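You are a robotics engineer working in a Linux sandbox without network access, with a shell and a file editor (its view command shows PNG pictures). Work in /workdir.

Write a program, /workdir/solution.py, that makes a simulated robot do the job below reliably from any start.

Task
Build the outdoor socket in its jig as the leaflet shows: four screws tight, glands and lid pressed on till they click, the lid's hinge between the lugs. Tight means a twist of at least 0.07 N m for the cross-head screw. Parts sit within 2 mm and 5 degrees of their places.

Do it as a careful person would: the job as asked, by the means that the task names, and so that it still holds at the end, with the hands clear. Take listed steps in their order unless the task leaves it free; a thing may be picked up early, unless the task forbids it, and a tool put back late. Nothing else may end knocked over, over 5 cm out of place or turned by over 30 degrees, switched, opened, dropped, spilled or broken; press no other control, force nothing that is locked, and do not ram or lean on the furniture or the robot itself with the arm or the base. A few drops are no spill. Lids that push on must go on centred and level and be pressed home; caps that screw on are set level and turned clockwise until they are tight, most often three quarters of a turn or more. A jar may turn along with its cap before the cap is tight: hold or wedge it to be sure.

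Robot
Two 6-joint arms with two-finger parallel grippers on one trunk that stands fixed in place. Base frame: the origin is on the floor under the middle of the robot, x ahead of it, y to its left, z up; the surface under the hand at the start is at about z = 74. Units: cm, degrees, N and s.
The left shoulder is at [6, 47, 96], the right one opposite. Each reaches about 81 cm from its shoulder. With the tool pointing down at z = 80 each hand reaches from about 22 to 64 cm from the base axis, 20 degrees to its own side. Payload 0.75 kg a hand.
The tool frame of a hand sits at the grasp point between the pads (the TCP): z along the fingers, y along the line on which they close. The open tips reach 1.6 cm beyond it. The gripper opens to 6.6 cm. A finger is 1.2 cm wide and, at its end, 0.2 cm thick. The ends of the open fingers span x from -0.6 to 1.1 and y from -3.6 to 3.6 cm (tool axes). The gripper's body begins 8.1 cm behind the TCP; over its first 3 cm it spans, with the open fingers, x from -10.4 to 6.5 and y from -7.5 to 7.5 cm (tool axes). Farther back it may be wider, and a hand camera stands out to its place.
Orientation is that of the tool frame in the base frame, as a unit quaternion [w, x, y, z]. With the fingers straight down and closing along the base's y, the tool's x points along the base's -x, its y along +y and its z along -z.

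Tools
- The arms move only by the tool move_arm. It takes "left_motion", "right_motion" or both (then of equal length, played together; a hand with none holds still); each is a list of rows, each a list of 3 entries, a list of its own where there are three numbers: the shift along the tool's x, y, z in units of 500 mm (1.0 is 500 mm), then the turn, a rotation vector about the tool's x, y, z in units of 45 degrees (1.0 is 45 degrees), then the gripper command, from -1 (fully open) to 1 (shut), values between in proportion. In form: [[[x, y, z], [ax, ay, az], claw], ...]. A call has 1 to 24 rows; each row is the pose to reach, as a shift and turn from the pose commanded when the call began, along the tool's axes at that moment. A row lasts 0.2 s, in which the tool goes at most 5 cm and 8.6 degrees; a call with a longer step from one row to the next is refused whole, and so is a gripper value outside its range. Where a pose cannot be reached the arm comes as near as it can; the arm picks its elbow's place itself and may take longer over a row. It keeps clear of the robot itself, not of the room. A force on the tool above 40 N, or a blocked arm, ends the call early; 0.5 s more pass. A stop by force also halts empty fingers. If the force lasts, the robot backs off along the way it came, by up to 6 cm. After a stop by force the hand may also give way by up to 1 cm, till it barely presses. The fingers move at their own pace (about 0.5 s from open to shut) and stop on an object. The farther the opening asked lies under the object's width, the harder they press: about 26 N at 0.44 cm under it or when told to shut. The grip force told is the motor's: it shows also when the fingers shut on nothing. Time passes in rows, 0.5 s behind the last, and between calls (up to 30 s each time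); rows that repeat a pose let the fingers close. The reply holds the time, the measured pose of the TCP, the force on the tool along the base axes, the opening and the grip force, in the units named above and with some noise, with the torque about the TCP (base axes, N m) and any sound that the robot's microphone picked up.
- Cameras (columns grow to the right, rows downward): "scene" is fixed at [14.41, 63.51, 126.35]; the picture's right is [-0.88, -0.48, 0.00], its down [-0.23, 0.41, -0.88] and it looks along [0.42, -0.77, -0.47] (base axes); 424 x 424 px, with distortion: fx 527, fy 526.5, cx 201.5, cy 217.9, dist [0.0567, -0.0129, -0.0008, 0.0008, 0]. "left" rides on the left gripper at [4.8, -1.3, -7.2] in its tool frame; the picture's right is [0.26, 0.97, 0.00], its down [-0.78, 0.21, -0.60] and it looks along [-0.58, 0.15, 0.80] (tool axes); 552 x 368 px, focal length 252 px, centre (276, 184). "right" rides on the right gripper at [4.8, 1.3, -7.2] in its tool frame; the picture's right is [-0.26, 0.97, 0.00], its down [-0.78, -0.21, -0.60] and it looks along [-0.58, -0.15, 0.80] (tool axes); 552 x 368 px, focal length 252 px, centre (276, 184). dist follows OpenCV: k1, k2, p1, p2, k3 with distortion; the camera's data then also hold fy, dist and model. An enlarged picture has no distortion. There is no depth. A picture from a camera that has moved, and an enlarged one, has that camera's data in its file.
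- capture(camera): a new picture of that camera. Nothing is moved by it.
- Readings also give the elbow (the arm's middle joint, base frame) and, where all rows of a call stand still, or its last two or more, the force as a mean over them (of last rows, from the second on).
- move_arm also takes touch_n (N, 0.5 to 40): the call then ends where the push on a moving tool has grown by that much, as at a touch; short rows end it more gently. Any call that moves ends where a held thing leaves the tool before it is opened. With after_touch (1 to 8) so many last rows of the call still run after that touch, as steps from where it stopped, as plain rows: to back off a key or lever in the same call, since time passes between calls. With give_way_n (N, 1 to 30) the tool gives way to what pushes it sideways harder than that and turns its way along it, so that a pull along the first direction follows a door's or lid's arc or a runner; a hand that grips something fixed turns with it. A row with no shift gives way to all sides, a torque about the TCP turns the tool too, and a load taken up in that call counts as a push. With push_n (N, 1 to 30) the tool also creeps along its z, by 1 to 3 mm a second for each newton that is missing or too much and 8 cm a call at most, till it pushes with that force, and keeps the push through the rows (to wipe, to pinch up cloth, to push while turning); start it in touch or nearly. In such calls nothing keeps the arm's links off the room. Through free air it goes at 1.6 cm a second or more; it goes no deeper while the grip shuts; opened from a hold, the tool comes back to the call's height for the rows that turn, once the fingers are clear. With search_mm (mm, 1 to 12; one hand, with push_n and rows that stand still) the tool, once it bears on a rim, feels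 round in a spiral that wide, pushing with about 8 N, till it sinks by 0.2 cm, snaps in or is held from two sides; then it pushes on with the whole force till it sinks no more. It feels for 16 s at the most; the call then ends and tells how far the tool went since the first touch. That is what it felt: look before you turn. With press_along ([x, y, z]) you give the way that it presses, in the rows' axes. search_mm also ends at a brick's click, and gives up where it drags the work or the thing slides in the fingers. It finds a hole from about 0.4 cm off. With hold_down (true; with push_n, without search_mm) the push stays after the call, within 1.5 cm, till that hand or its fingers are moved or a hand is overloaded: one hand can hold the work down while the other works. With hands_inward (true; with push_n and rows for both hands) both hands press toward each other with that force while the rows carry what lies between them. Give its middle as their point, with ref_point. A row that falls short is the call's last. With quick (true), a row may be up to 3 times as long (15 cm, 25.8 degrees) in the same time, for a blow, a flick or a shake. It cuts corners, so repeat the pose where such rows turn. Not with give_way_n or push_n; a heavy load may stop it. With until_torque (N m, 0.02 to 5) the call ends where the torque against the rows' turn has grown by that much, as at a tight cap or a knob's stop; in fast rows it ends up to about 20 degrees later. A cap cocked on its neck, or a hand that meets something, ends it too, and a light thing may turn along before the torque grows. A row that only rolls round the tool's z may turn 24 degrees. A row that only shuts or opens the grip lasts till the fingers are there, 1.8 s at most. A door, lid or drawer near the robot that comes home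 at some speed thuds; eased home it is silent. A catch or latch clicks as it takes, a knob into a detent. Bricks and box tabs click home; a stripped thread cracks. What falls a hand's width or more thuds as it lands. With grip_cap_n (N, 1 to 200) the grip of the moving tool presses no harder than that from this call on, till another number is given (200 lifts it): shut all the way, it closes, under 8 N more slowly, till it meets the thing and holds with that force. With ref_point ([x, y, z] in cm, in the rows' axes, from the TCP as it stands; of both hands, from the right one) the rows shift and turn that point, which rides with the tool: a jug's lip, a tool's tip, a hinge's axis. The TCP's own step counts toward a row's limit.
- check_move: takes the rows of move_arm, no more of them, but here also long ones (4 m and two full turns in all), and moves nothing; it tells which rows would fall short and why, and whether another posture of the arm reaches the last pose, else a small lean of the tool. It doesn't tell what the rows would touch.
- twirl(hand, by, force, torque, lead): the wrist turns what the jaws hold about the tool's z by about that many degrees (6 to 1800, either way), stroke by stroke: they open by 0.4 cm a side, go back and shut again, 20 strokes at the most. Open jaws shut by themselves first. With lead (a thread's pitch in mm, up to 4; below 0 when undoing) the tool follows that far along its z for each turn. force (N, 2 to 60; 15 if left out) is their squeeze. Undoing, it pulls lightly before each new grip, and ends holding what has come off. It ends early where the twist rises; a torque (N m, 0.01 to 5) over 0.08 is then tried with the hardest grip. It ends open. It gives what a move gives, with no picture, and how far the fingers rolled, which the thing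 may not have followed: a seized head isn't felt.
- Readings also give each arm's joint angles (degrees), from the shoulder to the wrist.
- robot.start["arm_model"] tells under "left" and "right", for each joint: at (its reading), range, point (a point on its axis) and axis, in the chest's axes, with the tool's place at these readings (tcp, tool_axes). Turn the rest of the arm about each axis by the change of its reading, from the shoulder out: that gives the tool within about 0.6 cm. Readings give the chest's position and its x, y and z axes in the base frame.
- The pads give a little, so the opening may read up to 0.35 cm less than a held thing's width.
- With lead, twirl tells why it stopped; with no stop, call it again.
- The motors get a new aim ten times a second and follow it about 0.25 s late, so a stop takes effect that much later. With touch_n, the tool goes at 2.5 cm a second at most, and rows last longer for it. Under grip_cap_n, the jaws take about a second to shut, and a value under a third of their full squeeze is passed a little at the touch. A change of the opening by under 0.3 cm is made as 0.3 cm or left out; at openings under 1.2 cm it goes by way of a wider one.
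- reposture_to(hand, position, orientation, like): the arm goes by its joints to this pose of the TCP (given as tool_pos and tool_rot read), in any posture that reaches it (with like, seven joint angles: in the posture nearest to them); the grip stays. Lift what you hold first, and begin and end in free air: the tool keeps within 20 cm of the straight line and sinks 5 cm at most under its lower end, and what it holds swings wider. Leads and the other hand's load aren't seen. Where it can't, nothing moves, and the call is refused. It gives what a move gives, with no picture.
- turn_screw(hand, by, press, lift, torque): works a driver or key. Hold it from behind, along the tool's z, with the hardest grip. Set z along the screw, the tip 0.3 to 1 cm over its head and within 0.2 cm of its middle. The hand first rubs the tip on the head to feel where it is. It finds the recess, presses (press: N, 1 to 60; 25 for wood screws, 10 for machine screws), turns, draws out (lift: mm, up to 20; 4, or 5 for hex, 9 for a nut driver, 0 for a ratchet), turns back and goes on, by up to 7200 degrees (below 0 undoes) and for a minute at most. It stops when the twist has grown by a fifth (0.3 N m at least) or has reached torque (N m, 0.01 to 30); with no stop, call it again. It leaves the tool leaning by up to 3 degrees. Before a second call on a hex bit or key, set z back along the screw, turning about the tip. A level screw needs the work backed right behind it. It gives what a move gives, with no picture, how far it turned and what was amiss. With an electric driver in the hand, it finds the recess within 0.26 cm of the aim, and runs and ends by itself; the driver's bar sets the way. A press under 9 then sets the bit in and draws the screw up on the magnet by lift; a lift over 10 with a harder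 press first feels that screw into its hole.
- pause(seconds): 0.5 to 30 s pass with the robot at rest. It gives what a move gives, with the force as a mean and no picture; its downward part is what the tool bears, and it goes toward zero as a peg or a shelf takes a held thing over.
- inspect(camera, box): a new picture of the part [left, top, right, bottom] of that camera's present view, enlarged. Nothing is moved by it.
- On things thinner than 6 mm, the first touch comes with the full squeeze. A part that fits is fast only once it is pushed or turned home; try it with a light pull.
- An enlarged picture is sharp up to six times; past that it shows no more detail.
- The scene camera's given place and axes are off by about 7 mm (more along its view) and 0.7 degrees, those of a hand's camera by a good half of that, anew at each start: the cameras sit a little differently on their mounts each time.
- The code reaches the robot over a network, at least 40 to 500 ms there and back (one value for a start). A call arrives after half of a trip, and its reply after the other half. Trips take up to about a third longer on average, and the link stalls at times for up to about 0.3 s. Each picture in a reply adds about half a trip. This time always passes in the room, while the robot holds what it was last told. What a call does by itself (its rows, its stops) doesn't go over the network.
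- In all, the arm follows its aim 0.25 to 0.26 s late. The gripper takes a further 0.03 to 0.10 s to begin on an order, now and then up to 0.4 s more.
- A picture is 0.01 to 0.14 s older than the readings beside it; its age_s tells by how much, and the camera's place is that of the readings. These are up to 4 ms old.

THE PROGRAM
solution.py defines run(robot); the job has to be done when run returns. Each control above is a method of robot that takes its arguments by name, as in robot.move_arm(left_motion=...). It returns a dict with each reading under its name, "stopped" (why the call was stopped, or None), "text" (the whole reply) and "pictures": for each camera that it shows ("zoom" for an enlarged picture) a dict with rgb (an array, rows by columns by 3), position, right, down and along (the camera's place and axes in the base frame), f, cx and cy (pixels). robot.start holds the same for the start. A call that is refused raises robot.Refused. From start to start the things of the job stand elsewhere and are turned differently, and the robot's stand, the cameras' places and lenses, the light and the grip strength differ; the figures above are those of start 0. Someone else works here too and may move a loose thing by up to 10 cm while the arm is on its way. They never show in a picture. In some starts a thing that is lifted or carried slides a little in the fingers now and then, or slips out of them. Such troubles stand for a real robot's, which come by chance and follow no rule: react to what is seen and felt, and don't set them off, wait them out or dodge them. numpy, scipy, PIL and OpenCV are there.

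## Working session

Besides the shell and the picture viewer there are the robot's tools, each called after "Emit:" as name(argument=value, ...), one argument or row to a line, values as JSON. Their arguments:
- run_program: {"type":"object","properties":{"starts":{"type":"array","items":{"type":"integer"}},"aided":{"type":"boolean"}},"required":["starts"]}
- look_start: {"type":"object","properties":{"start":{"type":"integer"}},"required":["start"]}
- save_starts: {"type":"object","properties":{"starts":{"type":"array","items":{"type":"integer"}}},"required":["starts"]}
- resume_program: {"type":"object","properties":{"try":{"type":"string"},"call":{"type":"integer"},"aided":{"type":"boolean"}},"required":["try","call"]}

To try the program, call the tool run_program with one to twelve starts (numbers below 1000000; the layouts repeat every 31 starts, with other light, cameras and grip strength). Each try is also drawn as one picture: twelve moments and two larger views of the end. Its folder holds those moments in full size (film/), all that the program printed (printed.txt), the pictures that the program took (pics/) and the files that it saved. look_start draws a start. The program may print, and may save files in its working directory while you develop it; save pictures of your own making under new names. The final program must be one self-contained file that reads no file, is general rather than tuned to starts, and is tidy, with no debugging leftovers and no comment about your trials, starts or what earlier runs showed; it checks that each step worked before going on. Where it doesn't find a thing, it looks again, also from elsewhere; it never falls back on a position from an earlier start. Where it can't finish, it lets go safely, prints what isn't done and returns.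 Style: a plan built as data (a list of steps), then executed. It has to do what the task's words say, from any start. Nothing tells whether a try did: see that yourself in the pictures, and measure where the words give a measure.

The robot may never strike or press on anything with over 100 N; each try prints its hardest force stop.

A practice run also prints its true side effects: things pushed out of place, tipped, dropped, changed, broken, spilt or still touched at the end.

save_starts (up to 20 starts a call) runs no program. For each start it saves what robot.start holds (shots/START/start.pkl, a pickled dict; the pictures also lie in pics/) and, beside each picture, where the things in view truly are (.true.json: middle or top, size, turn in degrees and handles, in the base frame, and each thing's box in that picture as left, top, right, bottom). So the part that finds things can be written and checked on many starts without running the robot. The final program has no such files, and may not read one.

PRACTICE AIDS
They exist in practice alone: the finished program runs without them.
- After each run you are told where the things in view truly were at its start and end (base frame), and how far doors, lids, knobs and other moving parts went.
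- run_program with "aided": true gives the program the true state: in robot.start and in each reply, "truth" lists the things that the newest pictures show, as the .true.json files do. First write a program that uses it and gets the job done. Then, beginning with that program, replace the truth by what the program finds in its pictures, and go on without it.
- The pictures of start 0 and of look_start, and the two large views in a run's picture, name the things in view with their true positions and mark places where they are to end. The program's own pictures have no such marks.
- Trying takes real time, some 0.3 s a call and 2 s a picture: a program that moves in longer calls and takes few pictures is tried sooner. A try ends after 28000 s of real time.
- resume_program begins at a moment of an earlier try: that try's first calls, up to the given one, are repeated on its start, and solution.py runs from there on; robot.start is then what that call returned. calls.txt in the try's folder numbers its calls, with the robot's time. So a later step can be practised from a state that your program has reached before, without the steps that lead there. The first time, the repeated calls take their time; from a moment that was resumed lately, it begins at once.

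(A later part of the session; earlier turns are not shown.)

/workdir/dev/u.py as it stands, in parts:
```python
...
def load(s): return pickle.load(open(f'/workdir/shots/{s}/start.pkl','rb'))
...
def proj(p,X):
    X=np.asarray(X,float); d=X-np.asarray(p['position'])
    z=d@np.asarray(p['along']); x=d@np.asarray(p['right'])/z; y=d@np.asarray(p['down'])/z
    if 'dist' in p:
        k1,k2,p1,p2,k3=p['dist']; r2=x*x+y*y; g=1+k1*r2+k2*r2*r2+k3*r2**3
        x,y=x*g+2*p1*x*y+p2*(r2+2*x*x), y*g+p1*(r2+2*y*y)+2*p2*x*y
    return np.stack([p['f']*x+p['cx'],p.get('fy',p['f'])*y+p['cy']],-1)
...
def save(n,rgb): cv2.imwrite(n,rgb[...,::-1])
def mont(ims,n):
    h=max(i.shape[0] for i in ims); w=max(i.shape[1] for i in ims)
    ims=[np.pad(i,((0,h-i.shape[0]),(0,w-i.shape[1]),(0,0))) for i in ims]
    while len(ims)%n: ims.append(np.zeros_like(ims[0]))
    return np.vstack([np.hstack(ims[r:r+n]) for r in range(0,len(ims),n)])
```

View /tmp/a.png

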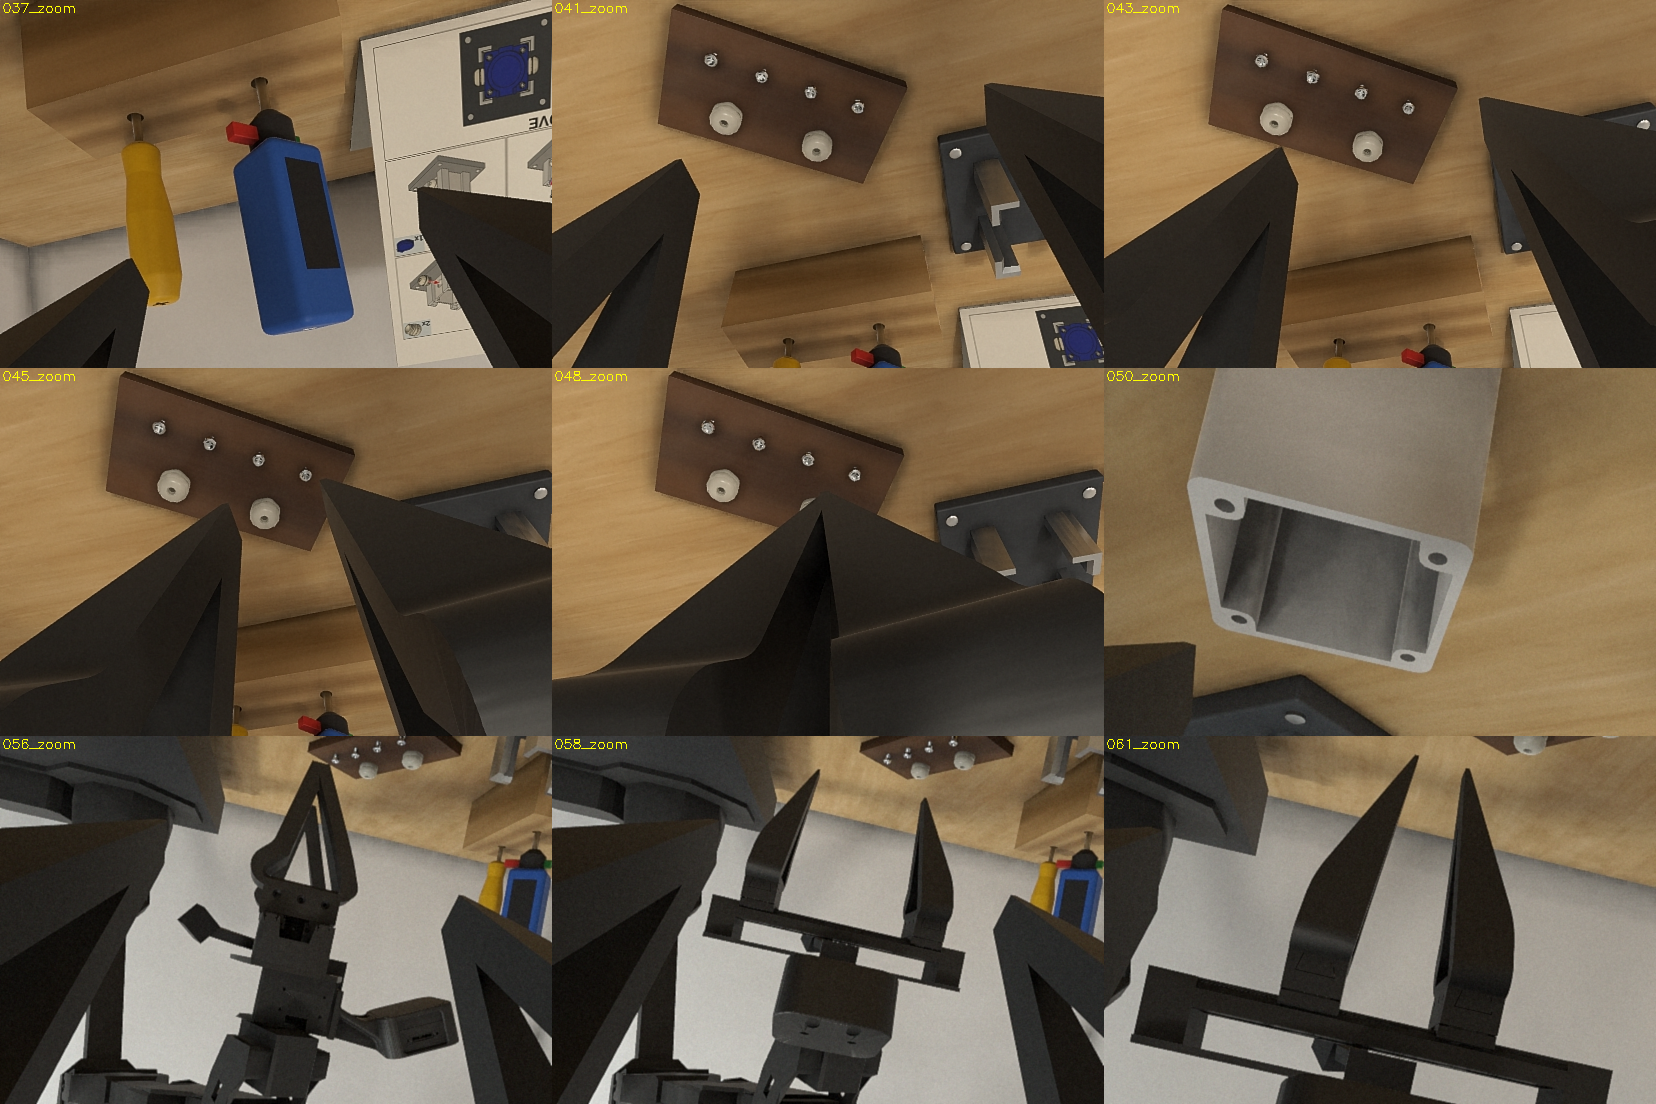

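```bash
cd /workdir; mkdir -p src; cat > src/10_geom.py <<'E'
"""Builds the outdoor socket in its jig.

Lengths are in cm and angles in degrees.  Poses are 4x4 matrices.  Every part has a
frame that is parallel to the jig's once the part is in place: x toward the lugs,
y along the glands, z up.
"""
import itertools

import cv2
import numpy as np
from scipy.spatial import ConvexHull
from scipy.spatial.transform import Rotation

inv = np.linalg.inv
norm = np.linalg.norm
X, Y, Z = np.eye(3)
TABLE = 74.0
CORNERS = [(-1, -1), (-1, 1), (1, 1), (1, -1)]


# ---------------------------------------------------------------- geometry

def rot(vector):
    """Rotation matrix of a rotation vector."""
    return cv2.Rodrigues(np.radians(np.asarray(vector, float)))[0]


def rotvec(R):
    return np.degrees(Rotation.from_matrix(R[:3, :3]).as_rotvec())


def pose(p=(0, 0, 0), R=None):
    T = np.eye(4)
    T[:3, 3] = p
    if R is not None:
        T[:3, :3] = R[:3, :3]
    return T


def turned(vector):
    return pose(R=rot(vector))


def flat(x, y, z, yaw=0.0):
    return pose((x, y, z), rot(Z * yaw))


def apply(T, points):
    return np.asarray(points, float) @ T[:3, :3].T + T[:3, 3]


def unit(v):
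    return v / np.maximum(norm(v, axis=-1, keepdims=True), 1e-12)


def wrap(angle, period=360.0):
    return (angle + period / 2) % period - period / 2


def yaw_of(T):
    return np.degrees(np.arctan2(T[1, 0] - T[0, 1], T[0, 0] + T[1, 1]))


def angle_between(a, b):
    return np.degrees(np.arctan2(norm(np.cross(a, b)), a @ b))


def swing(a, b):
    """The smallest rotation that takes direction a to direction b."""
    return rot(unit(np.cross(a, b)) * angle_between(a, b))


def levelled(T, z=None):
    return flat(T[0, 3], T[1, 3], T[2, 3] if z is None else z, yaw_of(T))


def twist(d):
    """Pose of a six-vector: shift, then rotation vector."""
    return pose(d[:3], rot(d[3:]))


def untwist(T):
    return np.r_[T[:3, 3], rotvec(T)]


def between(A, B, t):
    return A @ twist(untwist(inv(A) @ B) * t)


def pointing(yaw, lean):
    """Tool axes with the fingers down, leaning by `lean` toward the heading `yaw`."""
    return rot(Z * yaw) @ rot(-Y * lean) @ np.diag([-1.0, 1.0, -1.0])

E
cat > src/20_shape.py <<'E'

# ---------------------------------------------------------------- shapes

# Where two materials meet, the one that comes first here tells the edge's look:
# weights of log red, green and blue that give a higher sum on its side.
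LOOKS = {
    'blue': (-0.7, 0.0, 0.7), 'red': (0.7, -0.7, 0.0), 'yellow': (0.3, 0.3, -0.6),
    'hole': (0.0, -0.3, -0.7), 'black': (-0.6, -0.4, 0.0), 'white': (-0.5, 0.0, 1.2),
    'bright': (0.0, 0.3, 0.7), 'slate': (-0.9, -0.2, 0.2), 'steel': (-0.7, 0.0, 1.1),
    'brown': (-0.2, -0.8, 0.0), 'wood': (0.0, 0.0, 0.0),
}
MATERIAL = {name: i for i, name in enumerate(LOOKS)}
LOOK = np.array(list(LOOKS.values()), np.float32)


def ring(radius, n=32, at=(0, 0), phase=0.0):
    a = np.radians(phase + np.arange(n) * 360 / n)
    return np.c_[np.cos(a), np.sin(a)] * radius + at


def rounded(hx, hy, r=0.0, at=(0, 0), n=5):
    """Outline of a rectangle with round corners, anticlockwise."""
    out = []
    for k, (sx, sy) in enumerate([(1, 1), (-1, 1), (-1, -1), (1, -1)]):
        a = np.radians(90 * k + np.linspace(0, 90, n if r else 1))
        out.append(np.c_[sx * (hx - r) + r * np.cos(a), sy * (hy - r) + r * np.sin(a)])
    return np.vstack(out) + at


def at_height(outline, z):
    return np.c_[outline, np.full(len(outline), z)]


def prism(outline, z0, z1):
    return np.vstack([at_height(outline, z0), at_height(outline, z1)])


def lathe(profile, n=32, at=(0, 0)):
    return np.vstack([at_height(ring(r, n, at), z) for r, z in profile])


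def bevelled(hx, hy, z0, z1, r, at=(0, 0)):
    """A block with all of its edges rounded."""
    out = []
    for a in np.radians([0, 30, 60, 85]):
        cut, rise = r * (1 - np.cos(a)), r * (1 - np.sin(a))
        out.append(prism(rounded(hx - cut, hy - cut, r - cut, at, 4), z0 + rise, z1 - rise))
    return np.vstack(out)


class Solid:
    """A convex piece of a shape.  `show`: 0 only hides, 1 gives its outline, 2 creases too."""

    def __init__(self, points, material, show=2):
        hull = ConvexHull(points)
        self.points = hull.points[hull.vertices]
        self.material, self.show = MATERIAL[material], show
        eq = hull.equations
        self.planes = eq[np.unique(eq.round(5), axis=0, return_index=True)[1]]
        face, k = np.nonzero(hull.neighbors > np.arange(len(eq))[:, None])
        other = hull.neighbors[face, k]
        bend = np.sum(eq[face, :3] * eq[other, :3], 1)
        keep = bend < 0.99999
        face, k, other = face[keep], k[keep], other[keep]
        self.a = hull.points[hull.simplices[face, (k + 1) % 3]]
        self.b = hull.points[hull.simplices[face, (k + 2) % 3]]
        self.faces = eq[face], eq[other]
        self.sharp = bend[keep] < 0.6

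    def edges(self, eye):
        """Ends of the edges that may show, a direction across each, and its being a crease."""
        one, two = (f[:, :3] @ eye + f[:, 3] > 0 for f in self.faces)
        crease = one & two & self.sharp & (self.show > 1)
        keep = ((one != two) | crease) & (self.show > 0)
        out = np.where(crease[:, None], self.faces[0][:, :3] - self.faces[1][:, :3],
                       self.faces[0][:, :3] + self.faces[1][:, :3])
        return self.a[keep], self.b[keep], out[keep], crease[keep]


class Mark:
    """A closed outline on a face.  With a depth it is a hole that one sees through."""

    def __init__(self, outline, z, material, frame=None, depth=0.0, inside=True):
        frame = np.eye(4) if frame is None else frame
        self.a = apply(frame, at_height(outline, z))
        self.b = np.roll(self.a, -1, 0)
        self.up = frame[:3, 2]
        self.out = unit(np.cross(self.b - self.a, self.up))
        self.material, self.depth, self.inside = MATERIAL[material], depth, inside

    def edges(self, eye):
        """Ends of the edges, the direction away from the material, and how far each is sunk."""
        sight = unit(eye - self.a)
        rise = sight @ self.up
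        far_wall = (np.sum(sight * self.out, 1) < 0) * self.depth
        keep = rise > 0.3
        if self.depth:
            centre = self.a.mean(0)
            shift = (sight / np.maximum(rise, 0.1)[:, None] - self.up) * self.depth
            moved = self.a + np.where(far_wall[:, None] > 0, shift, -shift)
            keep &= norm(moved - centre, axis=1) < norm(self.a - centre, axis=1)
        out = self.out if self.inside else -self.out
        return self.a[keep], self.b[keep], out[keep], far_wall[keep]


class Shape:
    """Convex solids and marks in one frame."""

    def __init__(self, solids, marks=()):
        self.solids, self.marks = list(solids), list(marks)
        self.points = np.vstack([s.points for s in self.solids])
        self.low, self.high = self.points.min(0), self.points.max(0)
        self.centre = (self.low + self.high) / 2
        self.planes = np.vstack([s.planes for s in self.solids]).astype(np.float32)
        self.first = np.cumsum([0] + [len(s.planes) for s in self.solids])[:-1]
        self.materials = np.array([s.material for s in self.solids])

    def cast(self, eye, rays):
        """For each ray eye + t * ray: the first t at which it hits, and the material there."""
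        height = self.planes[:, :3] @ eye.astype(np.float32) + self.planes[:, 3]
        rate = self.planes[:, :3] @ rays.T.astype(np.float32)
        rate[rate == 0] = 1e-9
        t = -height[:, None] / rate
        enter = np.maximum.reduceat(np.where(rate < 0, t, -np.inf), self.first)
        leave = np.minimum.reduceat(np.where(rate > 0, t, np.inf), self.first)
        enter[(enter >= leave) | (enter < 0)] = np.inf
        return enter.min(0), self.materials[enter.argmin(0)]

    def distance(self, points):
        """How far outside the points are (a lower bound near corners; below 0 inside)."""
        height = self.planes[:, :3] @ points.T.astype(np.float32) + self.planes[:, 3:]
        return np.maximum.reduceat(height, self.first).min(0)

E
cat > src/30_vision.py <<'E'

# ---------------------------------------------------------------- vision

class Picture:
    """One picture, with the camera's pose as the robot reads it."""

    def __init__(self, data):
        self.rgb = data['rgb']
        self.f, self.centre = float(data['f']), np.array([data['cx'], data['cy']], float) - 0.5
        axes = np.c_[data['right'], data['down'], data['along']]
        self.T = pose(data['position'], Rotation.from_matrix(axes).as_matrix())
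        self.size = np.array(self.rgb.shape[1::-1])
        self.smooth = cv2.GaussianBlur(self.rgb.astype(np.float32), (0, 0), 0.8)

    def pixels(self, points):
        """Pixels of points that are given in the camera's frame."""
        return points[..., :2] / np.maximum(points[..., 2:], 0.1) * self.f + self.centre

    def rays(self, pixels):
        d = (np.asarray(pixels, float) - self.centre) / self.f
        return np.concatenate([d, np.ones_like(d[..., :1])], -1)

    def holds(self, pixels, margin=3):
        return np.all((pixels >= margin) & (pixels < self.size - 1 - margin), -1)

    def colours(self, pixels):
        pixels = pixels.astype(np.float32)
        return cv2.remap(self.smooth, pixels[..., 0], pixels[..., 1], cv2.INTER_LINEAR,
                         borderMode=cv2.BORDER_REPLICATE)


def cast(scene, rays):
    """Depth, material and number of the shape that each ray of the camera meets."""
    depth = np.full(len(rays), np.inf)
    material = np.full(len(rays), MATERIAL['wood'])
    owner = np.full(len(rays), -1)
    for i, (shape, T) in enumerate(scene):
        back = inv(T)
        d, m = shape.cast(back[:3, 3], rays @ back[:3, :3].T)
        near = d < depth
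        depth[near], material[near], owner[near] = d[near], m[near], i
    return depth, material, owner


def along_edges(pic, T, a, b, spacing):
    """Evenly spaced points on the segments a-b, and the segment that each lies on."""
    length = norm(pic.pixels(apply(T, a)) - pic.pixels(apply(T, b)), axis=1)
    length = np.minimum(length, 1500) * (np.minimum(apply(T, a)[:, 2], apply(T, b)[:, 2]) > 1)
    ends = np.cumsum(length)
    s = np.arange(spacing / 2, ends[-1] if len(ends) else 0, spacing)
    i = np.searchsorted(ends, s)
    return b[i] + (a[i] - b[i]) * ((ends[i] - s) / length[i])[:, None], i


class Outline:
    """The edges that a shape at pose T (camera frame) shows among other shapes."""

    def __init__(self, pic, shape, T, others=(), spacing=4.0):
        eye = inv(T)[:3, 3]
        rows = []
        for piece in shape.solids + shape.marks:
            a, b, out, extra = piece.edges(eye)
            if len(a):
                sunk = extra[:, None] * piece.up if isinstance(piece, Mark) else np.zeros_like(a)
                kind = np.full(len(a), 2) if isinstance(piece, Mark) else extra
                rows.append(np.c_[a, b, out, sunk, kind, np.full(len(a), piece.material)])
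        rows = np.vstack(rows)
        top, i = along_edges(pic, T, rows[:, 0:3], rows[:, 3:6], spacing)
        seen = pic.holds(pic.pixels(apply(T, top)))
        top, rows = top[seen], rows[i[seen]]
        self.P, self.D = top - rows[:, 9:12], unit(rows[:, 3:6] - rows[:, 0:3])
        kind, material = rows[:, 12].astype(int), rows[:, 13].astype(int)
        u, n = self.project(pic, T)
        outward = pic.pixels(apply(T, self.P + 0.01 * rows[:, 6:9])) - u
        self.D[np.sum(outward * n, 1) < 0] *= -1
        n = self.project(pic, T)[1]
        C = apply(T, top)
        u, z, count = pic.pixels(C), C[:, 2], len(C)
        scene = [(shape, T)] + list(others)
        depth, met, owner = cast(scene, pic.rays(np.vstack([u - 1.2 * n, u + 1.2 * n])))
        d_in, d_out, m_in, m_out = depth[:count], depth[count:], met[:count], met[count:]
        slack = 0.03 + 5 * z / pic.f
        free = np.minimum(d_in, d_out) > z - slack
        own = (d_in < z + 6 * slack) & (owner[:count] == 0)
        m_in = np.where(kind == 2, material, m_in)
        differs = (m_in != m_out) | (kind == 2)
        mine = (m_in <= m_out) | (kind == 2)
        self.look = np.where(mine[:, None], LOOK[m_in], -LOOK[m_out]) * differs[:, None]
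        keep = free & ((kind == 2) | own & (differs | (kind == 1) | (d_out > z + 0.25 + slack)))
        dark = (MATERIAL['black'], MATERIAL['slate'])
        keep &= ~(np.isin(m_in, dark) & np.isin(m_out, dark) & (kind != 2))
        keep &= ~((kind == 1) & (m_in != material))
        if others:
            wide = cast(others, pic.rays(np.vstack([u - 5 * n, u + 5 * n])))[0].reshape(2, -1)
            keep &= wide.min(0) > z - 0.6
        self.P, self.D, self.look, self.signed = (v[keep] for v in (self.P, self.D, self.look, differs))

    def project(self, pic, T):
        """Pixels of the points, and the edges' outward normals there."""
        u = pic.pixels(apply(T, self.P))
        t = unit(pic.pixels(apply(T, self.P + 0.01 * self.D)) - u)
        return u, np.c_[t[:, 1], -t[:, 0]]

    def slopes(self, pic, T, pivot):
        """How far each point moves along its normal per cm and per degree about the pivot."""
        u, n = self.project(pic, T)
        C = apply(T, self.P)
        g = np.c_[n, -np.sum(n * C[:, :2], 1) / C[:, 2]] * (pic.f / C[:, 2:])
        g = g @ T[:3, :3]
        return np.c_[g, np.radians(np.cross(self.P - pivot, g))]

    def search(self, pic, T, reach):
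        """Edges of the picture across each point: their offsets and how well they suit."""
        u, n = self.project(pic, T)
        s = np.arange(-reach - 3, reach + 4)
        t = np.c_[-n[:, 1], n[:, 0]]
        line = u[:, None] + s[:, None] * n[:, None]
        c = sum(pic.colours(line + k * t[:, None]) for k in (-1.5, 0, 1.5)) / 3
        step = np.log(c[:, :-4] + 10) - np.log(c[:, 4:] + 10)
        slope = c[:, 1:-3] - c[:, 3:-1]
        plain = np.where(self.signed[:, None], 0.25, 0.6) * norm(step, axis=2) / 1.7
        suits = np.einsum('nsk,nk->ns', step, self.look)
        suits = np.where(self.signed[:, None], np.maximum(suits, plain * 0.6), plain)
        g = norm(slope, axis=2)
        left, mid, right = g[:, :-2], g[:, 1:-1], g[:, 2:]
        peak = (mid >= left) & (mid > right)
        offset = s[3:-3] + np.where(peak, 0.5 * (left - right) / np.minimum(left - 2 * mid + right, -1e-6), 0)
        suits = suits[:, 1:-1] ** 2
        return u, n, offset, peak * suits / (suits + 0.15 ** 2) * pic.holds(line[:, 3:-3], 1)


class Fit:
    """A pose in the camera's frame, with the share of the outline that the picture bears out."""

    def __init__(self, T, score=0.0, count=0, info=None):
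        self.T, self.score, self.count = T, score, count
        self.info = np.zeros((6, 6)) if info is None else info


def spread(across, up, tilt, yaw):
    """Prior weights for a pose that is known to so many cm and degrees in its own axes."""
    return np.diag(1 / np.array([across, across, up, tilt, tilt, yaw], float) ** 2)


def refine(pic, shape, T, others=(), prior=None, mean=None, widths=(5, 2.5, 1.2, 0.8), spacing=4.0):
    """Moves a pose till the shape's outline lies on the picture's edges."""
    prior = spread(1, 1, 5, 8) if prior is None else prior
    mean = T if mean is None else mean
    fit = Fit(T)
    for width in widths:
        outline = Outline(pic, shape, T, others, spacing)
        if len(outline.P) < 8:
            return Fit(T)
        for _ in range(2):
            _, _, offset, weight = outline.search(pic, T, int(2.5 * width + 2))
            J = outline.slopes(pic, T, np.zeros(3))
            away, d = untwist(inv(mean) @ T), np.zeros(6)
            for _ in range(6):
                near = weight * np.exp(-0.5 * ((offset - (J @ d)[:, None]) / width) ** 2)
                total = near.sum(1)
                w = total / (total + 0.25) / (0.6 + width) ** 2
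                aim = np.sum(near * offset, 1) / np.maximum(total, 1e-9)
                info = (J.T * w) @ J
                d = np.linalg.solve(info + prior, (J.T * w) @ aim - prior @ away)
            T = T @ twist(d)
        share = np.where(outline.signed, 1.0, 0.3)
        fit = Fit(T, float(np.minimum(near.max(1) * 1.3, 1) @ share / share.sum()), len(J), info)
    return fit


def sweep(pic, shape, guesses, reach, others=(), grain=2.0, keep=1):
    """Slides each guessed pose across the picture by up to `reach` pixels; gives the best ones.

    The picture is shrunk by `grain` for this.
    """
    small = cv2.resize(pic.smooth, None, fx=1 / grain, fy=1 / grain, interpolation=cv2.INTER_AREA)
    small = cv2.GaussianBlur(np.log(small + 10), (0, 0), 0.8)
    gx, gy = (cv2.Sobel(small, cv2.CV_32F, *d) / 3 for d in ((1, 0), (0, 1)))
    k = int(np.ceil(reach / grain))
    maps, found = {}, []

    def response(look, sector):
        if (look, sector) not in maps:
            a = sector * np.pi / 8
            g = -(gx * np.cos(a) + gy * np.sin(a)), gx * np.sin(a) - gy * np.cos(a)
            across, along = (v @ np.float32(look) if any(look) else norm(v, axis=2) * 0.35 for v in g)
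            v = np.maximum(across - 0.8 * np.abs(along), 0) ** 2
            maps[look, sector] = np.pad(v / (v + 0.12 ** 2), k + 1)
        return maps[look, sector]

    for T in guesses:
        outline = Outline(pic, shape, T, others, 3.0 * grain)
        if len(outline.P) < 8:
            continue
        u, n = outline.project(pic, T)
        u = np.clip((u + 0.5) / grain, 0, np.array(small.shape[1::-1]) - 1).astype(int) + 1
        sectors = np.round(np.arctan2(n[:, 1], n[:, 0]) * 8 / np.pi).astype(int) % 16
        share = np.where(outline.signed, 1.0, 0.3)
        total = np.zeros((2 * k + 1, 2 * k + 1), np.float32)
        for (i, j), look, sector, w in zip(u, outline.look.tolist(), sectors, share):
            total += w * response(tuple(look), sector)[j:j + 2 * k + 1, i:i + 2 * k + 1]
        j, i = np.unravel_index(total.argmax(), total.shape)
        centre = apply(T, shape.centre)
        ray = pic.rays(pic.pixels(centre) + np.array([i - k, j - k]) * grain)
        found.append(Fit(pose(R=swing(centre, ray)) @ T, float(total[j, i] / (share.sum() + 5))))
    return sorted(found, key=lambda f: -f.score)[:keep]

E
cat > dev/lib.py <<'E'
import glob,sys
sys.path.insert(0,'/workdir/dev')
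from u import save,mont,load,truth
import pickle,json,time
import os
for _f in sorted(glob.glob('/workdir/src/*.py')):
    if os.path.basename(_f)<os.environ.get('UPTO','89'): exec(compile(open(_f).read(),_f,'exec'))
np.set_printoptions(suppress=True,linewidth=200,precision=3)
def picfile(run,i):
    f=glob.glob(f'/workdir/runs/{run:03d}_*/pics/{i:03d}_*.png')[0]
    d=json.load(open(f[:-3]+'json')); d['rgb']=cv2.imread(f)[...,::-1].copy(); return Picture(d)
def draw(pic,items,k=2,crop=True,gain=1.0):
    im=cv2.resize(np.clip(pic.rgb*float(gain),0,255).astype(np.uint8),None,fx=k,fy=k,interpolation=cv2.INTER_CUBIC); us=[]
    for i,(sh,T) in enumerate(items):
        o=Outline(pic,sh,T,[x for j,x in enumerate(items) if j!=i],3.0)
        if not len(o.P): continue
        u,n,off,w=o.search(pic,T,3); g=(w*np.exp(-.5*(off/1.)**2)).max(1)
        if i==0: us=u
        for p,q,sg in zip(u,g,o.signed):
            c=((0,255,0) if sg else (0,255,255)) if q>.3 else ((255,0,0) if sg else (255,0,255))
            x,y=np.round((p+.5)*k-.5).astype(int); im[max(y,0):y+2,max(x,0):x+2]=c
    if crop and len(us):
        a=np.maximum((us.min(0)-15)*k,0).astype(int); b=((us.max(0)+15)*k).astype(int); im=im[a[1]:b[1],a[0]:b[0]]
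    return im
def tune(make,par,free,obs,iters=6,widths=(3,1.5,1),step=0.01,verbose=True,prior=None):
    "obs: list of [pic,T,others]; refines poses and the shape's parameters together"
    for it in range(iters):
        wd=widths[min(it*len(widths)//iters,len(widths)-1)]
        sh=make(**par); H=np.eye(len(free))/0.3**2; b=np.zeros(len(free))
        shp=[make(**{**par,k:par[k]+step}) for k in free]; sc=[]
        from scipy.spatial import cKDTree
        for ob in obs:
            pic=ob[0]; f=refine(pic,sh,ob[1],ob[2],widths=(wd,),prior=prior); ob[1]=T=f.T; sc.append(f.score)
            o=Outline(pic,sh,T,ob[2],2.0); u,n,off,w=o.search(pic,T,int(2.5*wd+2))
            near=w*np.exp(-.5*(off/wd)**2); tot=near.sum(1); r=(near*off).sum(1)/np.maximum(tot,1e-9); W=tot/(tot+.25)
            J=o.slopes(pic,T,np.zeros(3)); K=[]
            for s2 in shp:
                o2=Outline(pic,s2,T,ob[2],2.0); u2,n2=o2.project(pic,T)
                dd,ii=cKDTree(np.c_[u2,n2*6]).query(np.c_[u,n*6])
                K.append(np.where(dd<2.5,np.sum((u2[ii]-u)*unit(n+n2[ii]),1)/step,0))
            K=np.array(K).T; A=(J.T*W)@J+(np.eye(6)*1e-3 if prior is None else prior); B=(J.T*W)@K; Ai=inv(A)
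            H+=(K.T*W)@K-B.T@Ai@B; b+=(K.T*W)@r-B.T@Ai@((J.T*W)@r)
        d=np.linalg.solve(H,b)
        for k,x in zip(free,d): par[k]+=float(np.clip(x,-.15,.15))
    if verbose: print({k:round(v,3) for k,v in par.items()},'\n sd',np.sqrt(np.diag(inv(H))),'\n scores',np.round(sc,2))
    return par
E
cat > /tmp/t.py <<'E'
import sys; sys.path.insert(0,'/workdir/dev')
from lib import *
def jig(hx=6.5,hy=6,ox=0,th=1.2,bx=5.5,by=5,br=.45,bh=.15,inn=3.05,out=3.65,leg=1.8,H=6,ch=.3,cd=.8,bev=.15):
    S=[Solid(bevelled(hx,hy,-th,0,bev,(ox,0)),'slate',1)]
    for sx,sy in CORNERS:
        S.append(Solid(lathe([(br,0),(br*.8,bh*.6),(br*.3,bh)],16,(sx*bx+ox,sy*by)),'bright',1))
        sec=[(inn,0),(out,0),(out,H),(inn+ch,H),(inn,H-cd)]
        S.append(Solid([(sx*a,sy*b,z) for a,z in sec for b in (leg,out)],'steel'))
        S.append(Solid([(sx*b,sy*a,z) for a,z in sec for b in (leg,out)],'steel'))
    return Shape(S)
par=dict(hx=6.5,hy=6,ox=0,th=1.2,bx=5.5,by=5,br=.45,bh=.15,inn=3.05,out=3.65,leg=1.8,H=6,ch=.3,cd=.8,bev=.15)
LOG=pickle.load(open('/workdir/runs/007_start15/log.pkl','rb'))
sh=jig(); ims=[]
for e in LOG[:12:2]:
    pic=Picture(e['pic']); t=time.time()
    T=inv(pic.T)@flat(50.5,-16.5,75.2)
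    f=sweep(pic,sh,[T],70,grain=4)[0]; t1=time.time()
    g=refine(pic,sh,f.T,widths=(8,5,3,2))
    print(f.score,g.score,untwist(pic.T@g.T),t1-t,time.time()-t1)
    ims.append(draw(pic,[(sh,g.T)],1,False))
save('/tmp/a.png',mont(ims,3))
E
python3 /tmp/t.py
```

```text
0.4221476401346732 0.6597228829300449 [ 50.624 -14.602  76.077   1.017  -0.499  -0.328] 0.020952224731445312 0.04614877700805664
0.39312330898836306 0.582963150613809 [ 49.989 -14.812  75.764   1.006  -0.467  -0.446] 0.013111114501953125 0.051085472106933594
0.42923202057798465 0.5362900545336452 [ 50.575 -14.534  76.026   1.526  -0.638  -0.631] 0.011757373809814453 0.04172706604003906
0.45233592861951216 0.5681216474728519 [ 50.728 -14.189  75.564   3.319  -2.367  -0.486] 0.012899398803710938 0.0422670841217041
0.3277988803683886 0.5109015571807275 [ 50.895 -15.495  76.002   1.856  -0.151  -1.417] 0.011387825012207031 0.047567129135131836
0.3823979438496311 0.5037212380777691 [ 50.628 -14.567  76.224   2.774  -1.796  -0.864] 0.014017820358276367 0.04770922660827637
```

View /tmp/a.png

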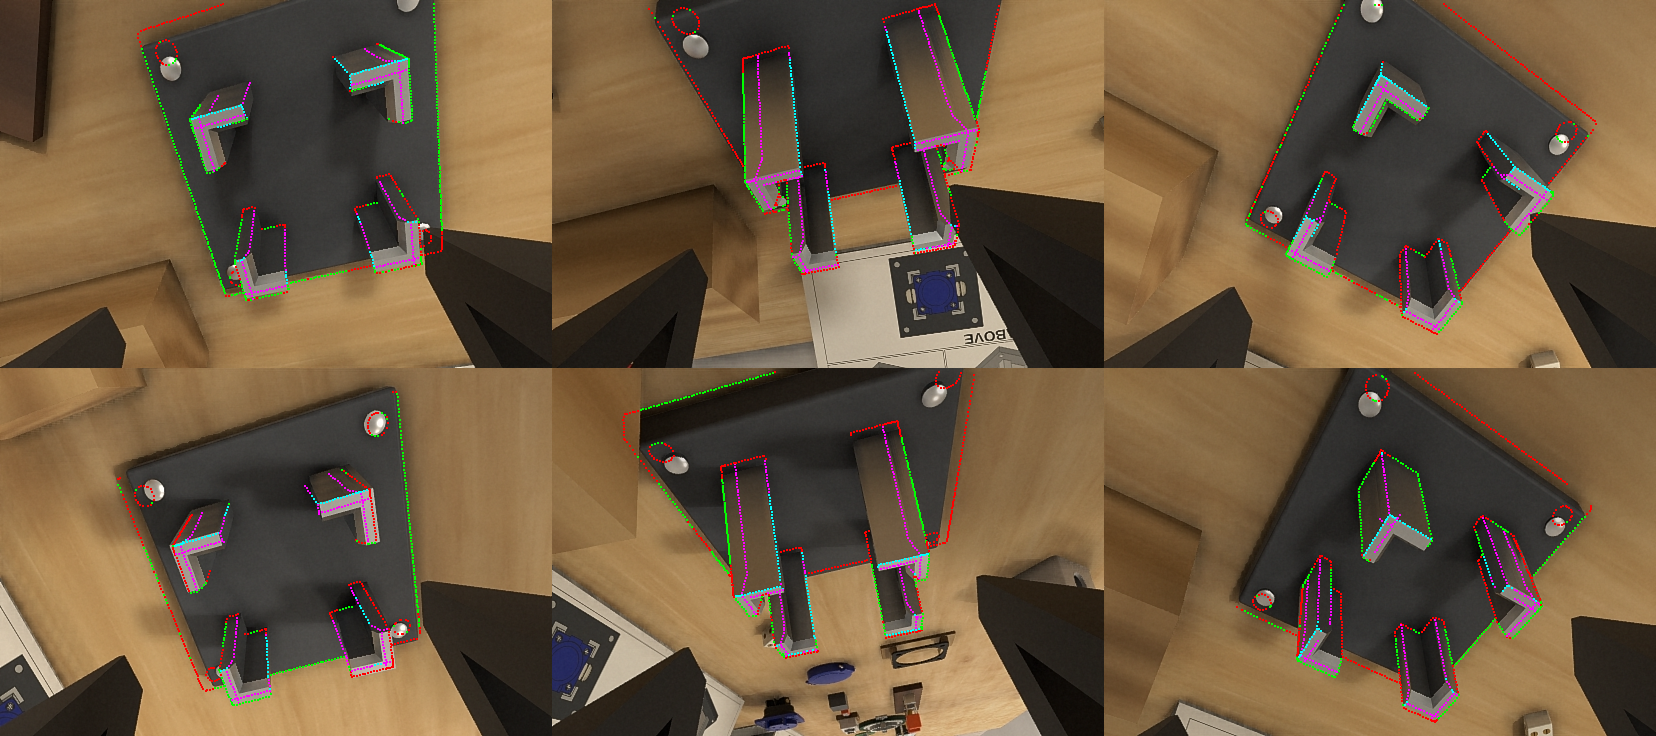

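```bash
cd /workdir; python3 - <<'E'
s=open('src/20_shape.py').read()
s=s.replace("""        self.materials = np.array([s.material for s in self.solids])
""","""        self.materials = np.array([s.material for s in self.solids])
        for s in self.solids:
            for one, two in (s.faces, s.faces[::-1]):
                s.sharp &= self.distance((s.a + s.b) / 2 + 0.03 * one[:, :3] - 0.02 * two[:, :3]) > 0
""")
open('src/20_shape.py','w').write(s)
E
cat > /tmp/t.py <<'E'
import sys; sys.path.insert(0,'/workdir/dev')
from lib import *
def jig(hx,hy,ox,th,bx,by,br,bh,inn,out,leg,H,ch,cd,bev):
    S=[Solid(bevelled(hx,hy,-th,0,bev,(ox,0)),'slate',1)]
    for sx,sy in CORNERS:
        S.append(Solid(lathe([(br,0),(br*.8,bh*.6),(br*.3,bh)],16,(sx*bx+ox,sy*by)),'bright',1))
        sec=[(inn,0),(out,0),(out,H),(inn+ch,H),(inn,H-cd)]
        S.append(Solid([(sx*a,sy*b,z) for a,z in sec for b in (leg,a)],'steel'))
        S.append(Solid([(sx*b,sy*a,z) for a,z in sec for b in (leg,a)],'steel'))
    return Shape(S)
par=dict(hx=6.1,hy=6,ox=0.1,th=1.2,bx=5.1,by=5,br=.45,bh=.15,inn=3.05,out=3.65,leg=1.8,H=6,ch=.3,cd=.6,bev=.15)
LOG=pickle.load(open('/workdir/runs/007_start15/log.pkl','rb'))
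sh=jig(**par); ims=[]; obs=[]
for e in LOG[:13]:
    pic=Picture(e['pic']); 
    T=inv(pic.T)@flat(50.5,-14.6,76)
    f=sweep(pic,sh,[T],70,grain=4)[0]
    g=refine(pic,sh,f.T,widths=(8,5,3,2)); obs.append([pic,g.T,[]])
free=[k for k in par if k not in('out','bev','cd')]
tune(jig,par,free,obs,9,(6,3,2)); tune(jig,par,free,obs,4,(1.5,1))
sh=jig(**par)
for o in obs: print(untwist(o[0].T@o[1]))
save('/tmp/a.png',mont([draw(o[0],[(sh,o[1])],1,False) for o in obs[:12:2]],3))
pickle.dump([o[1] for o in obs],open('/tmp/jigT.pkl','wb'))
E
time python3 /tmp/t.py
```

```text
Traceback (most recent call last):
  File "/tmp/t.py", line 20, in <module>
    tune(jig,par,free,obs,9,(6,3,2)); tune(jig,par,free,obs,4,(1.5,1))
    ~~~~^^^^^^^^^^^^^^^^^^^^^^^^^^^^
  File "/workdir/dev/lib.py", line 29, in tune
    sh=make(**par); H=np.eye(len(free))/0.3**2; b=np.zeros(len(free))
  File "/tmp/t.py", line 6, in jig
    S.append(Solid(lathe([(br,0),(br*.8,bh*.6),(br*.3,bh)],16,(sx*bx+ox,sy*by)),'bright',1))
             ~~~~~^^^^^^^^^^^^^^^^^^^^^^^^^^^^^^^^^^^^^^^^^^^^^^^^^^^^^^^^^^^^^^^^^^^^^^^^^
  File "/workdir/src/20_shape.py", line 55, in __init__
    hull = ConvexHull(points)
  File "scipy/spatial/_qhull.pyx", line 2492, in scipy.spatial._qhull.ConvexHull.__init__
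  File "scipy/spatial/_qhull.pyx", line 356, in scipy.spatial._qhull._Qhull.__init__
scipy.spatial._qhull.QhullError: QH6154 Qhull precision error: Initial simplex is flat (facet 1 is coplanar with the interior point)

While executing:  | qhull i Qt
Options selected for Qhull 2020.2.r 2020/08/31:
  run-id 967517359  incidence  Qtriangulate  _pre-merge  _zero-centrum
  _max-width 0.82  Error-roundoff 7.5e-15  _one-merge 5.2e-14
  _near-inside 2.6e-13  Visible-distance 1.5e-14  U-max-coplanar 1.5e-14
  Width-outside 3e-14  _wide-facet 9e-14  _maxoutside 6e-14

The input to qhull appears to be less than 3 dimensional, or a
computation has overflowed.

Qhull could not construct a clearly convex simplex from points:
- p4(v4):    -5  -4.6     0
- p12(v3):    -5  -5.4     0
- p0(v2):  -4.6    -5     0
- p8(v1):  -5.4    -5     0

The center point is coplanar with a facet, or a vertex is coplanar
with a neighboring facet.  The maximum round off error for
computing distances is 7.5e-15.  The center point, facets and distances
to the center point are as follows:

center point   -4.973   -4.988        0

facet p12 p0 p8 distance=    0
facet p4 p0 p8 distance=    0
facet p4 p12 p8 distance=    0
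facet p4 p12 p0 distance=    0

These points either have a maximum or minimum x-coordinate, or
they maximize the determinant for k coordinates.  Trial points
are first selected from points that maximize a coordinate.

The min and max coordinates for each dimension are:
  0:    -5.384  -2.225e-308  difference= 5.384
  1:    -5.399  -2.225e-308  difference= 5.399
  2:         0         0  difference=    0

If the input should be full dimensional, you have several options that
may determine an initial simplex:
  - use 'QJ'  to joggle the input and make it full dimensional
  - use 'QbB' to scale the points to the unit cube
  - use 'QR0' to randomly rotate the input for different maximum points
  - use 'Qs'  to search all points for the initial simplex
  - use 'En'  to specify a maximum roundoff error less than 7.5e-15.
  - trace execution with 'T3' to see the determinant for each point.

If the input is lower dimensional:
  - use 'QJ' to joggle the input and make it full dimensional
  - use 'Qbk:0Bk:0' to delete coordinate k from the input.  You should
    pick the coordinate with the least range.  The hull will have the
    correct topology.
  - determine the flat containing the points, rotate the points
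    into a coordinate plane, and delete the other coordinates.
  - add one or more points to make the input full dimensional.


real	0m3.243s
user	0m5.934s
sys	0m0.451s
```

View /tmp/a.png

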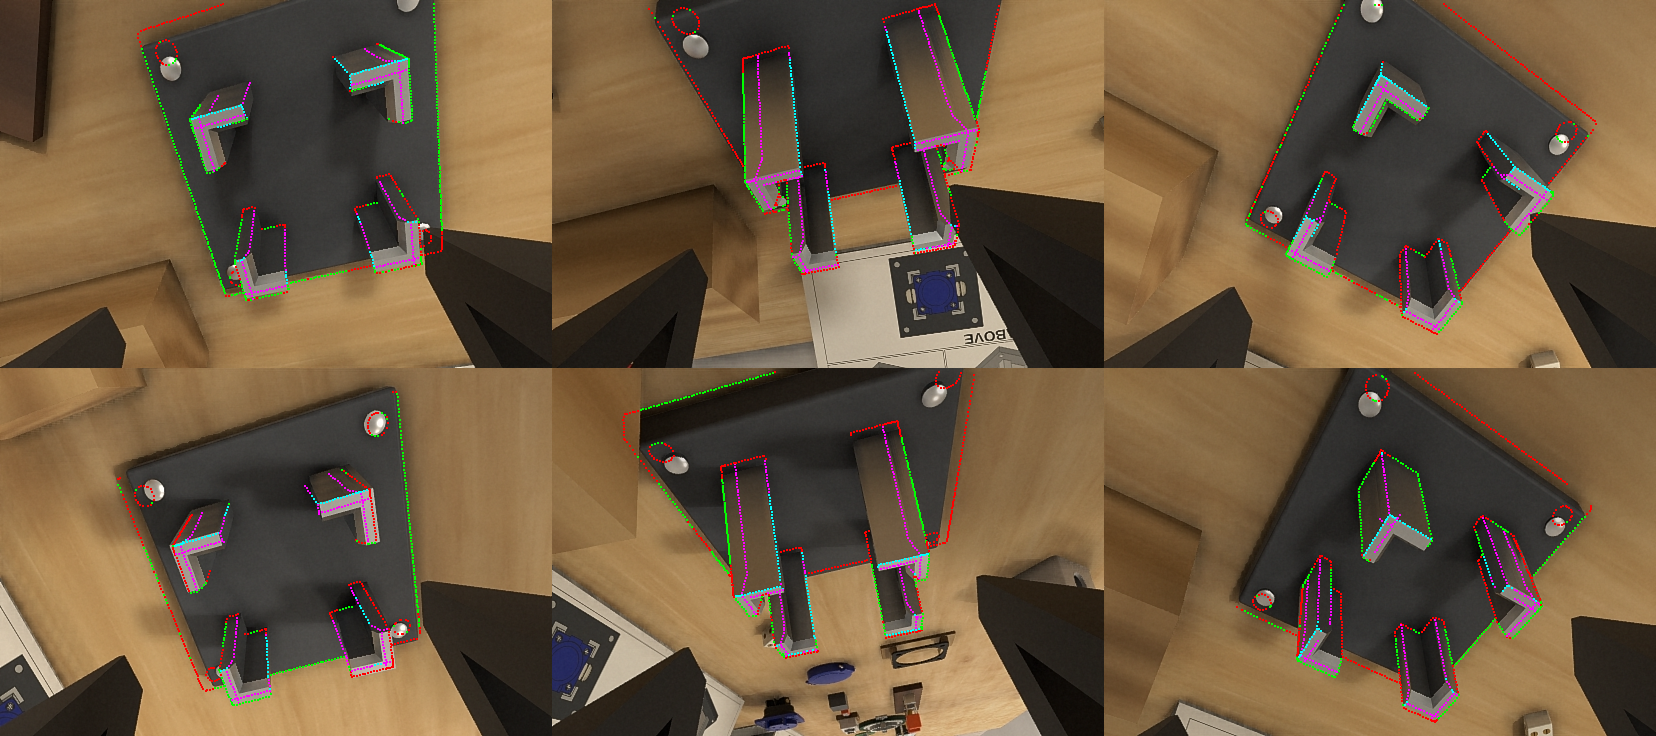

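```bash
cd /workdir; export OMP_NUM_THREADS=1 OPENBLAS_NUM_THREADS=1; sed -i "s/('out','bev','cd')/('out','bev','cd','bh')/" /tmp/t.py; time python3 /tmp/t.py 2>&1 | tail -22
```

```text
{'hx': 5.856, 'hy': 5.904, 'ox': -0.002, 'th': 2.003, 'bx': 4.888, 'by': 4.886, 'br': 0.438, 'bh': 0.15, 'inn': 2.926, 'out': 3.65, 'leg': 1.821, 'H': 5.325, 'ch': 0.232, 'cd': 0.6, 'bev': 0.15} 
 sd [0.002 0.002 0.002 0.007 0.002 0.002 0.002 0.002 0.001 0.002 0.002] 
 scores [0.85 0.86 0.79 0.76 0.81 0.68 0.87 0.88 0.87 0.68 0.76 0.67 0.87]
{'hx': 5.858, 'hy': 5.891, 'ox': 0.009, 'th': 2.014, 'bx': 4.89, 'by': 4.885, 'br': 0.439, 'bh': 0.15, 'inn': 2.918, 'out': 3.65, 'leg': 1.817, 'H': 5.323, 'ch': 0.241, 'cd': 0.6, 'bev': 0.15} 
 sd [0.002 0.002 0.002 0.007 0.002 0.002 0.002 0.002 0.001 0.002 0.002] 
 scores [0.84 0.82 0.73 0.68 0.67 0.6  0.82 0.78 0.79 0.59 0.74 0.64 0.83]
[ 50.595 -14.615  76.645   0.953  -0.172  -0.385]
[ 50.284 -14.712  76.507   0.962  -0.076  -0.49 ]
[ 49.957 -14.832  76.257   0.935   0.432  -0.616]
[ 50.044 -14.588  76.261   0.939   0.298  -0.34 ]
[ 50.481 -14.619  76.691   0.566   0.137  -0.477]
[ 50.362 -15.306  76.724   0.728  -0.236  -1.066]
[ 50.454 -14.57   76.665   1.291  -0.136  -0.416]
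[ 50.667 -15.156  76.75    0.78   -0.38   -0.925]
[ 50.907 -15.553  76.627   1.065  -0.441  -1.321]
[ 50.809 -14.918  76.707   1.178  -0.324  -0.693]
[ 50.374 -14.823  77.011   1.04   -0.423  -0.701]
[ 50.453 -14.874  76.618   0.933  -0.356  -0.778]
[ 50.259 -14.712  76.523   0.962  -0.038  -0.494]
real	0m23.583s
user	0m20.175s
sys	0m3.405s
```

```bash
cd /workdir; export OMP_NUM_THREADS=1 OPENBLAS_NUM_THREADS=1; cat > /tmp/parts.py <<'E'
import sys; sys.path.insert(0,'/workdir/dev')
from lib import *
def box(r,wall,hp,hr,br,gr,gz,px,py,pz,h=5):
    S=[];M=[]; i=3-wall
    o=rounded(3,3,r)
    S.append(Solid(prism(o,0,0.3),'white'))
    for k in range(4):
        F=turned(Z*90*k)
        strip=np.vstack([o[(o[:,0]>0)&(o[:,0]>=np.abs(o[:,1])-1e-6)],[(i,i),(i,-i)]])
        S.append(Solid(apply(F,prism(strip,0,h)),'white'))
        boss=np.vstack([ring(br,24,(hp,hp)),[(i,hp-br),(hp-br,i)]]); boss=np.minimum(boss,i+.02)
        S.append(Solid(apply(F,prism(boss,0,h)),'white'))
        M.append(Mark(ring(hr,16,(hp,hp)),h,'hole',F))
    for s in (-1,1): M.append(Mark(ring(gr,24),3,'wood',pose(Z*gz,rot(X*90*s))))
    M.append(Mark(rounded(px,py),pz,'wood'))
    return Shape(S,M)
def gasket(r,R,hp,hr):
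    return Shape([Solid(prism(rounded(3,3,r),0,.2),'black',1)],[Mark(ring(R,48),.2,'black',depth=.2,inside=False)]+[Mark(ring(hr,16,(hp*a,hp*b)),.2,'black',depth=.2,inside=False) for a,b in CORNERS])
def insert(r,th,hp,hr,R,bh,lx0,lx1,ly0,ly1,lh,cr):
    S=[Solid(bevelled(3,3,0,th,.05)*[1,1,1] if r<.06 else prism(rounded(3,3,r),0,th),'blue'),Solid(lathe([(R,th),(R,bh)],48),'blue')]
    for s in (-1,1): S.append(Solid(bevelled((lx1-lx0)/2,(ly1-ly0)/2,th-.1,lh,.1,((lx0+lx1)/2,s*(ly0+ly1)/2)),'blue',1))
    S.append(Solid(lathe([(cr,-2.4),(cr,0)],16),'black',0))
    return Shape(S,[Mark(ring(hr,16,(hp*a,hp*b)),th,'blue',inside=False) for a,b in CORNERS])
def lid(R,h,bv,hx0,hx1,hy,hz0,hz1,tx,ty,tz0,tz1):
    S=[Solid(lathe([(R,0),(R,h-bv),(R-.3*bv,h-.3*bv),(R-bv,h)],48),'blue',1),Solid(bevelled((hx1-hx0)/2,hy,hz0,hz1,.12,((hx0+hx1)/2,0)),'blue',1),
       Solid(bevelled(.6,ty,tz0,tz1,.05,(-tx+.6,0)),'blue',1)]
    return Shape(S)
def strip(bv,dx,dy,sr,wz,wr,hy=.8,h=1.4):
    M=[Mark(ring(sr,16,(dx*a,dy*b)),h,'hole') for a in (-1,0,1) for b in (-1,1)]
    M+=[Mark(ring(wr,16,(dx*a,0)),hy,'hole',pose(Z*wz,rot(X*90*s))) for a in (-1,0,1) for s in (-1,1)]
    return Shape([Solid(bevelled(1.7,hy,0,h,bv),'white',1)],M)
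P=dict(box=dict(r=.6,wall=.3,hp=2.3,hr=.22,br=.55,gr=1,gz=2.5,px=2,py=1.05,pz=.6),gasket=dict(r=.6,R=2.55,hp=2.3,hr=.28),
 insert=dict(r=.6,th=.4,hp=2.3,hr=.25,R=2.3,bh=1.2,lx0=2.4,lx1=3.2,ly0=1.05,ly1=1.4,lh=1.9,cr=1.7),
 lid=dict(R=2.65,h=1.1,bv=.15,hx0=2.3,hx1=3.2,hy=1,hz0=.5,hz1=1.25,tx=3.2,ty=.8,tz0=.3,tz1=.6),strip=dict(bv=.12,dx=1.1,dy=.42,sr=.25,wz=.6,wr=.22))
if __name__=='__main__':
  ims=[]
  for name,W,pics,fixed in [('box',flat(34.5,2.6,74,136),[(6,8),(6,12),(7,50)],[]),('gasket',flat(44.5,13,75.3,0),[(6,15),(6,19)],[]),
    ('insert',flat(64,25.2,76.4,269),[(6,29),(6,33)],['cr','lx0']),('lid',flat(55,16,74,212),[(6,22),(6,26)],['R','bv','hx0','tz0']),('strip',flat(56.9,.4,74,47),[(6,38)],['bv'])]:
    mk=globals()[name]; par=P[name]; sh=mk(**par); obs=[]
    for a in pics:
        pic=picfile(*a); T=inv(pic.T)@W
        f=sweep(pic,sh,[T@flat(0,0,z,y) for z in (-1,0,1) for y in (-4,0,4)],130,grain=5)[0]
        g=refine(pic,sh,f.T,widths=(8,5,3,2),prior=spread(1,1,3,5)); obs.append([pic,g.T,[]])
    free=[k for k in par if k not in fixed]
    tune(mk,par,free,obs,9,(5,3,1.2)); sh=mk(**par)
    for o in obs: print((o[0].T@o[1])[:3,3]-W[:3,3],rotvec(o[0].T@o[1]@inv(W))); ims.append(draw(o[0],[(sh,o[1])],1))
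  save('/tmp/a.png',mont(ims,5))
E
python3 /tmp/parts.py 2>&1 | tail -32
```

```text
{'r': 0.451, 'wall': 0.293, 'hp': 2.192, 'hr': 0.168, 'br': 0.329, 'gr': 1.0, 'gz': 2.5, 'px': 2.04, 'py': 1.119, 'pz': 0.564} 
 sd [0.008 0.002 0.002 0.003 0.002 0.3   0.3   0.006 0.004 0.032] 
 scores [0.64 0.6  0.81]
[ 0.11  -0.681 -0.922] [-0.915 -1.289  0.97 ]
[ 0.164 -0.81  -0.791] [-1.31  -1.07   0.664]
[-0.84  -0.882 -0.693] [-1.069  1.203 -0.468]
{'r': 0.589, 'R': 2.606, 'hp': 2.284, 'hr': 0.287} 
 sd [0.009 0.002 0.002 0.002] 
 scores [0.98 0.99]
[ 0.043 -0.576 -1.038] [-0.153 -1.541  2.06 ]
[ 0.2   -0.714 -0.635] [-1.367 -1.071  1.235]
{'r': 0.596, 'th': 0.391, 'hp': 2.284, 'hr': 0.227, 'R': 2.313, 'bh': 1.122, 'lx0': 2.4, 'lx1': 3.192, 'ly0': 1.035, 'ly1': 1.357, 'lh': 1.507, 'cr': 1.7} 
 sd [0.007 0.003 0.003 0.002 0.002 0.004 0.005 0.005 0.007 0.008] 
 scores [0.88 0.91]
[ 0.399 -0.373  0.144] [-1.451 -1.35   0.754]
[ 0.307 -0.147 -0.064] [-0.268 -0.656  2.001]
{'R': 2.65, 'h': 0.93, 'bv': 0.15, 'hx0': 2.3, 'hx1': 3.135, 'hy': 0.911, 'hz0': 0.374, 'hz1': 1.145, 'tx': 3.18, 'ty': 0.872, 'tz0': 0.3, 'tz1': 0.74} 
 sd [0.023 0.007 0.006 0.017 0.02  0.008 0.007 0.023] 
 scores [0.93 0.97]
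[ 0.273 -0.682 -0.48 ] [-1.036 -2.639  1.172]
[ 0.212 -0.396 -0.495] [-0.937 -1.272  0.486]
{'bv': 0.12, 'dx': 1.107, 'dy': 0.407, 'sr': 0.25, 'wz': 0.563, 'wr': 0.218} 
 sd [0.002 0.002 0.001 0.005 0.003] 
 scores [1.]
[ 0.45  -0.868 -1.081] [-0.183 -0.027  1.676]
```

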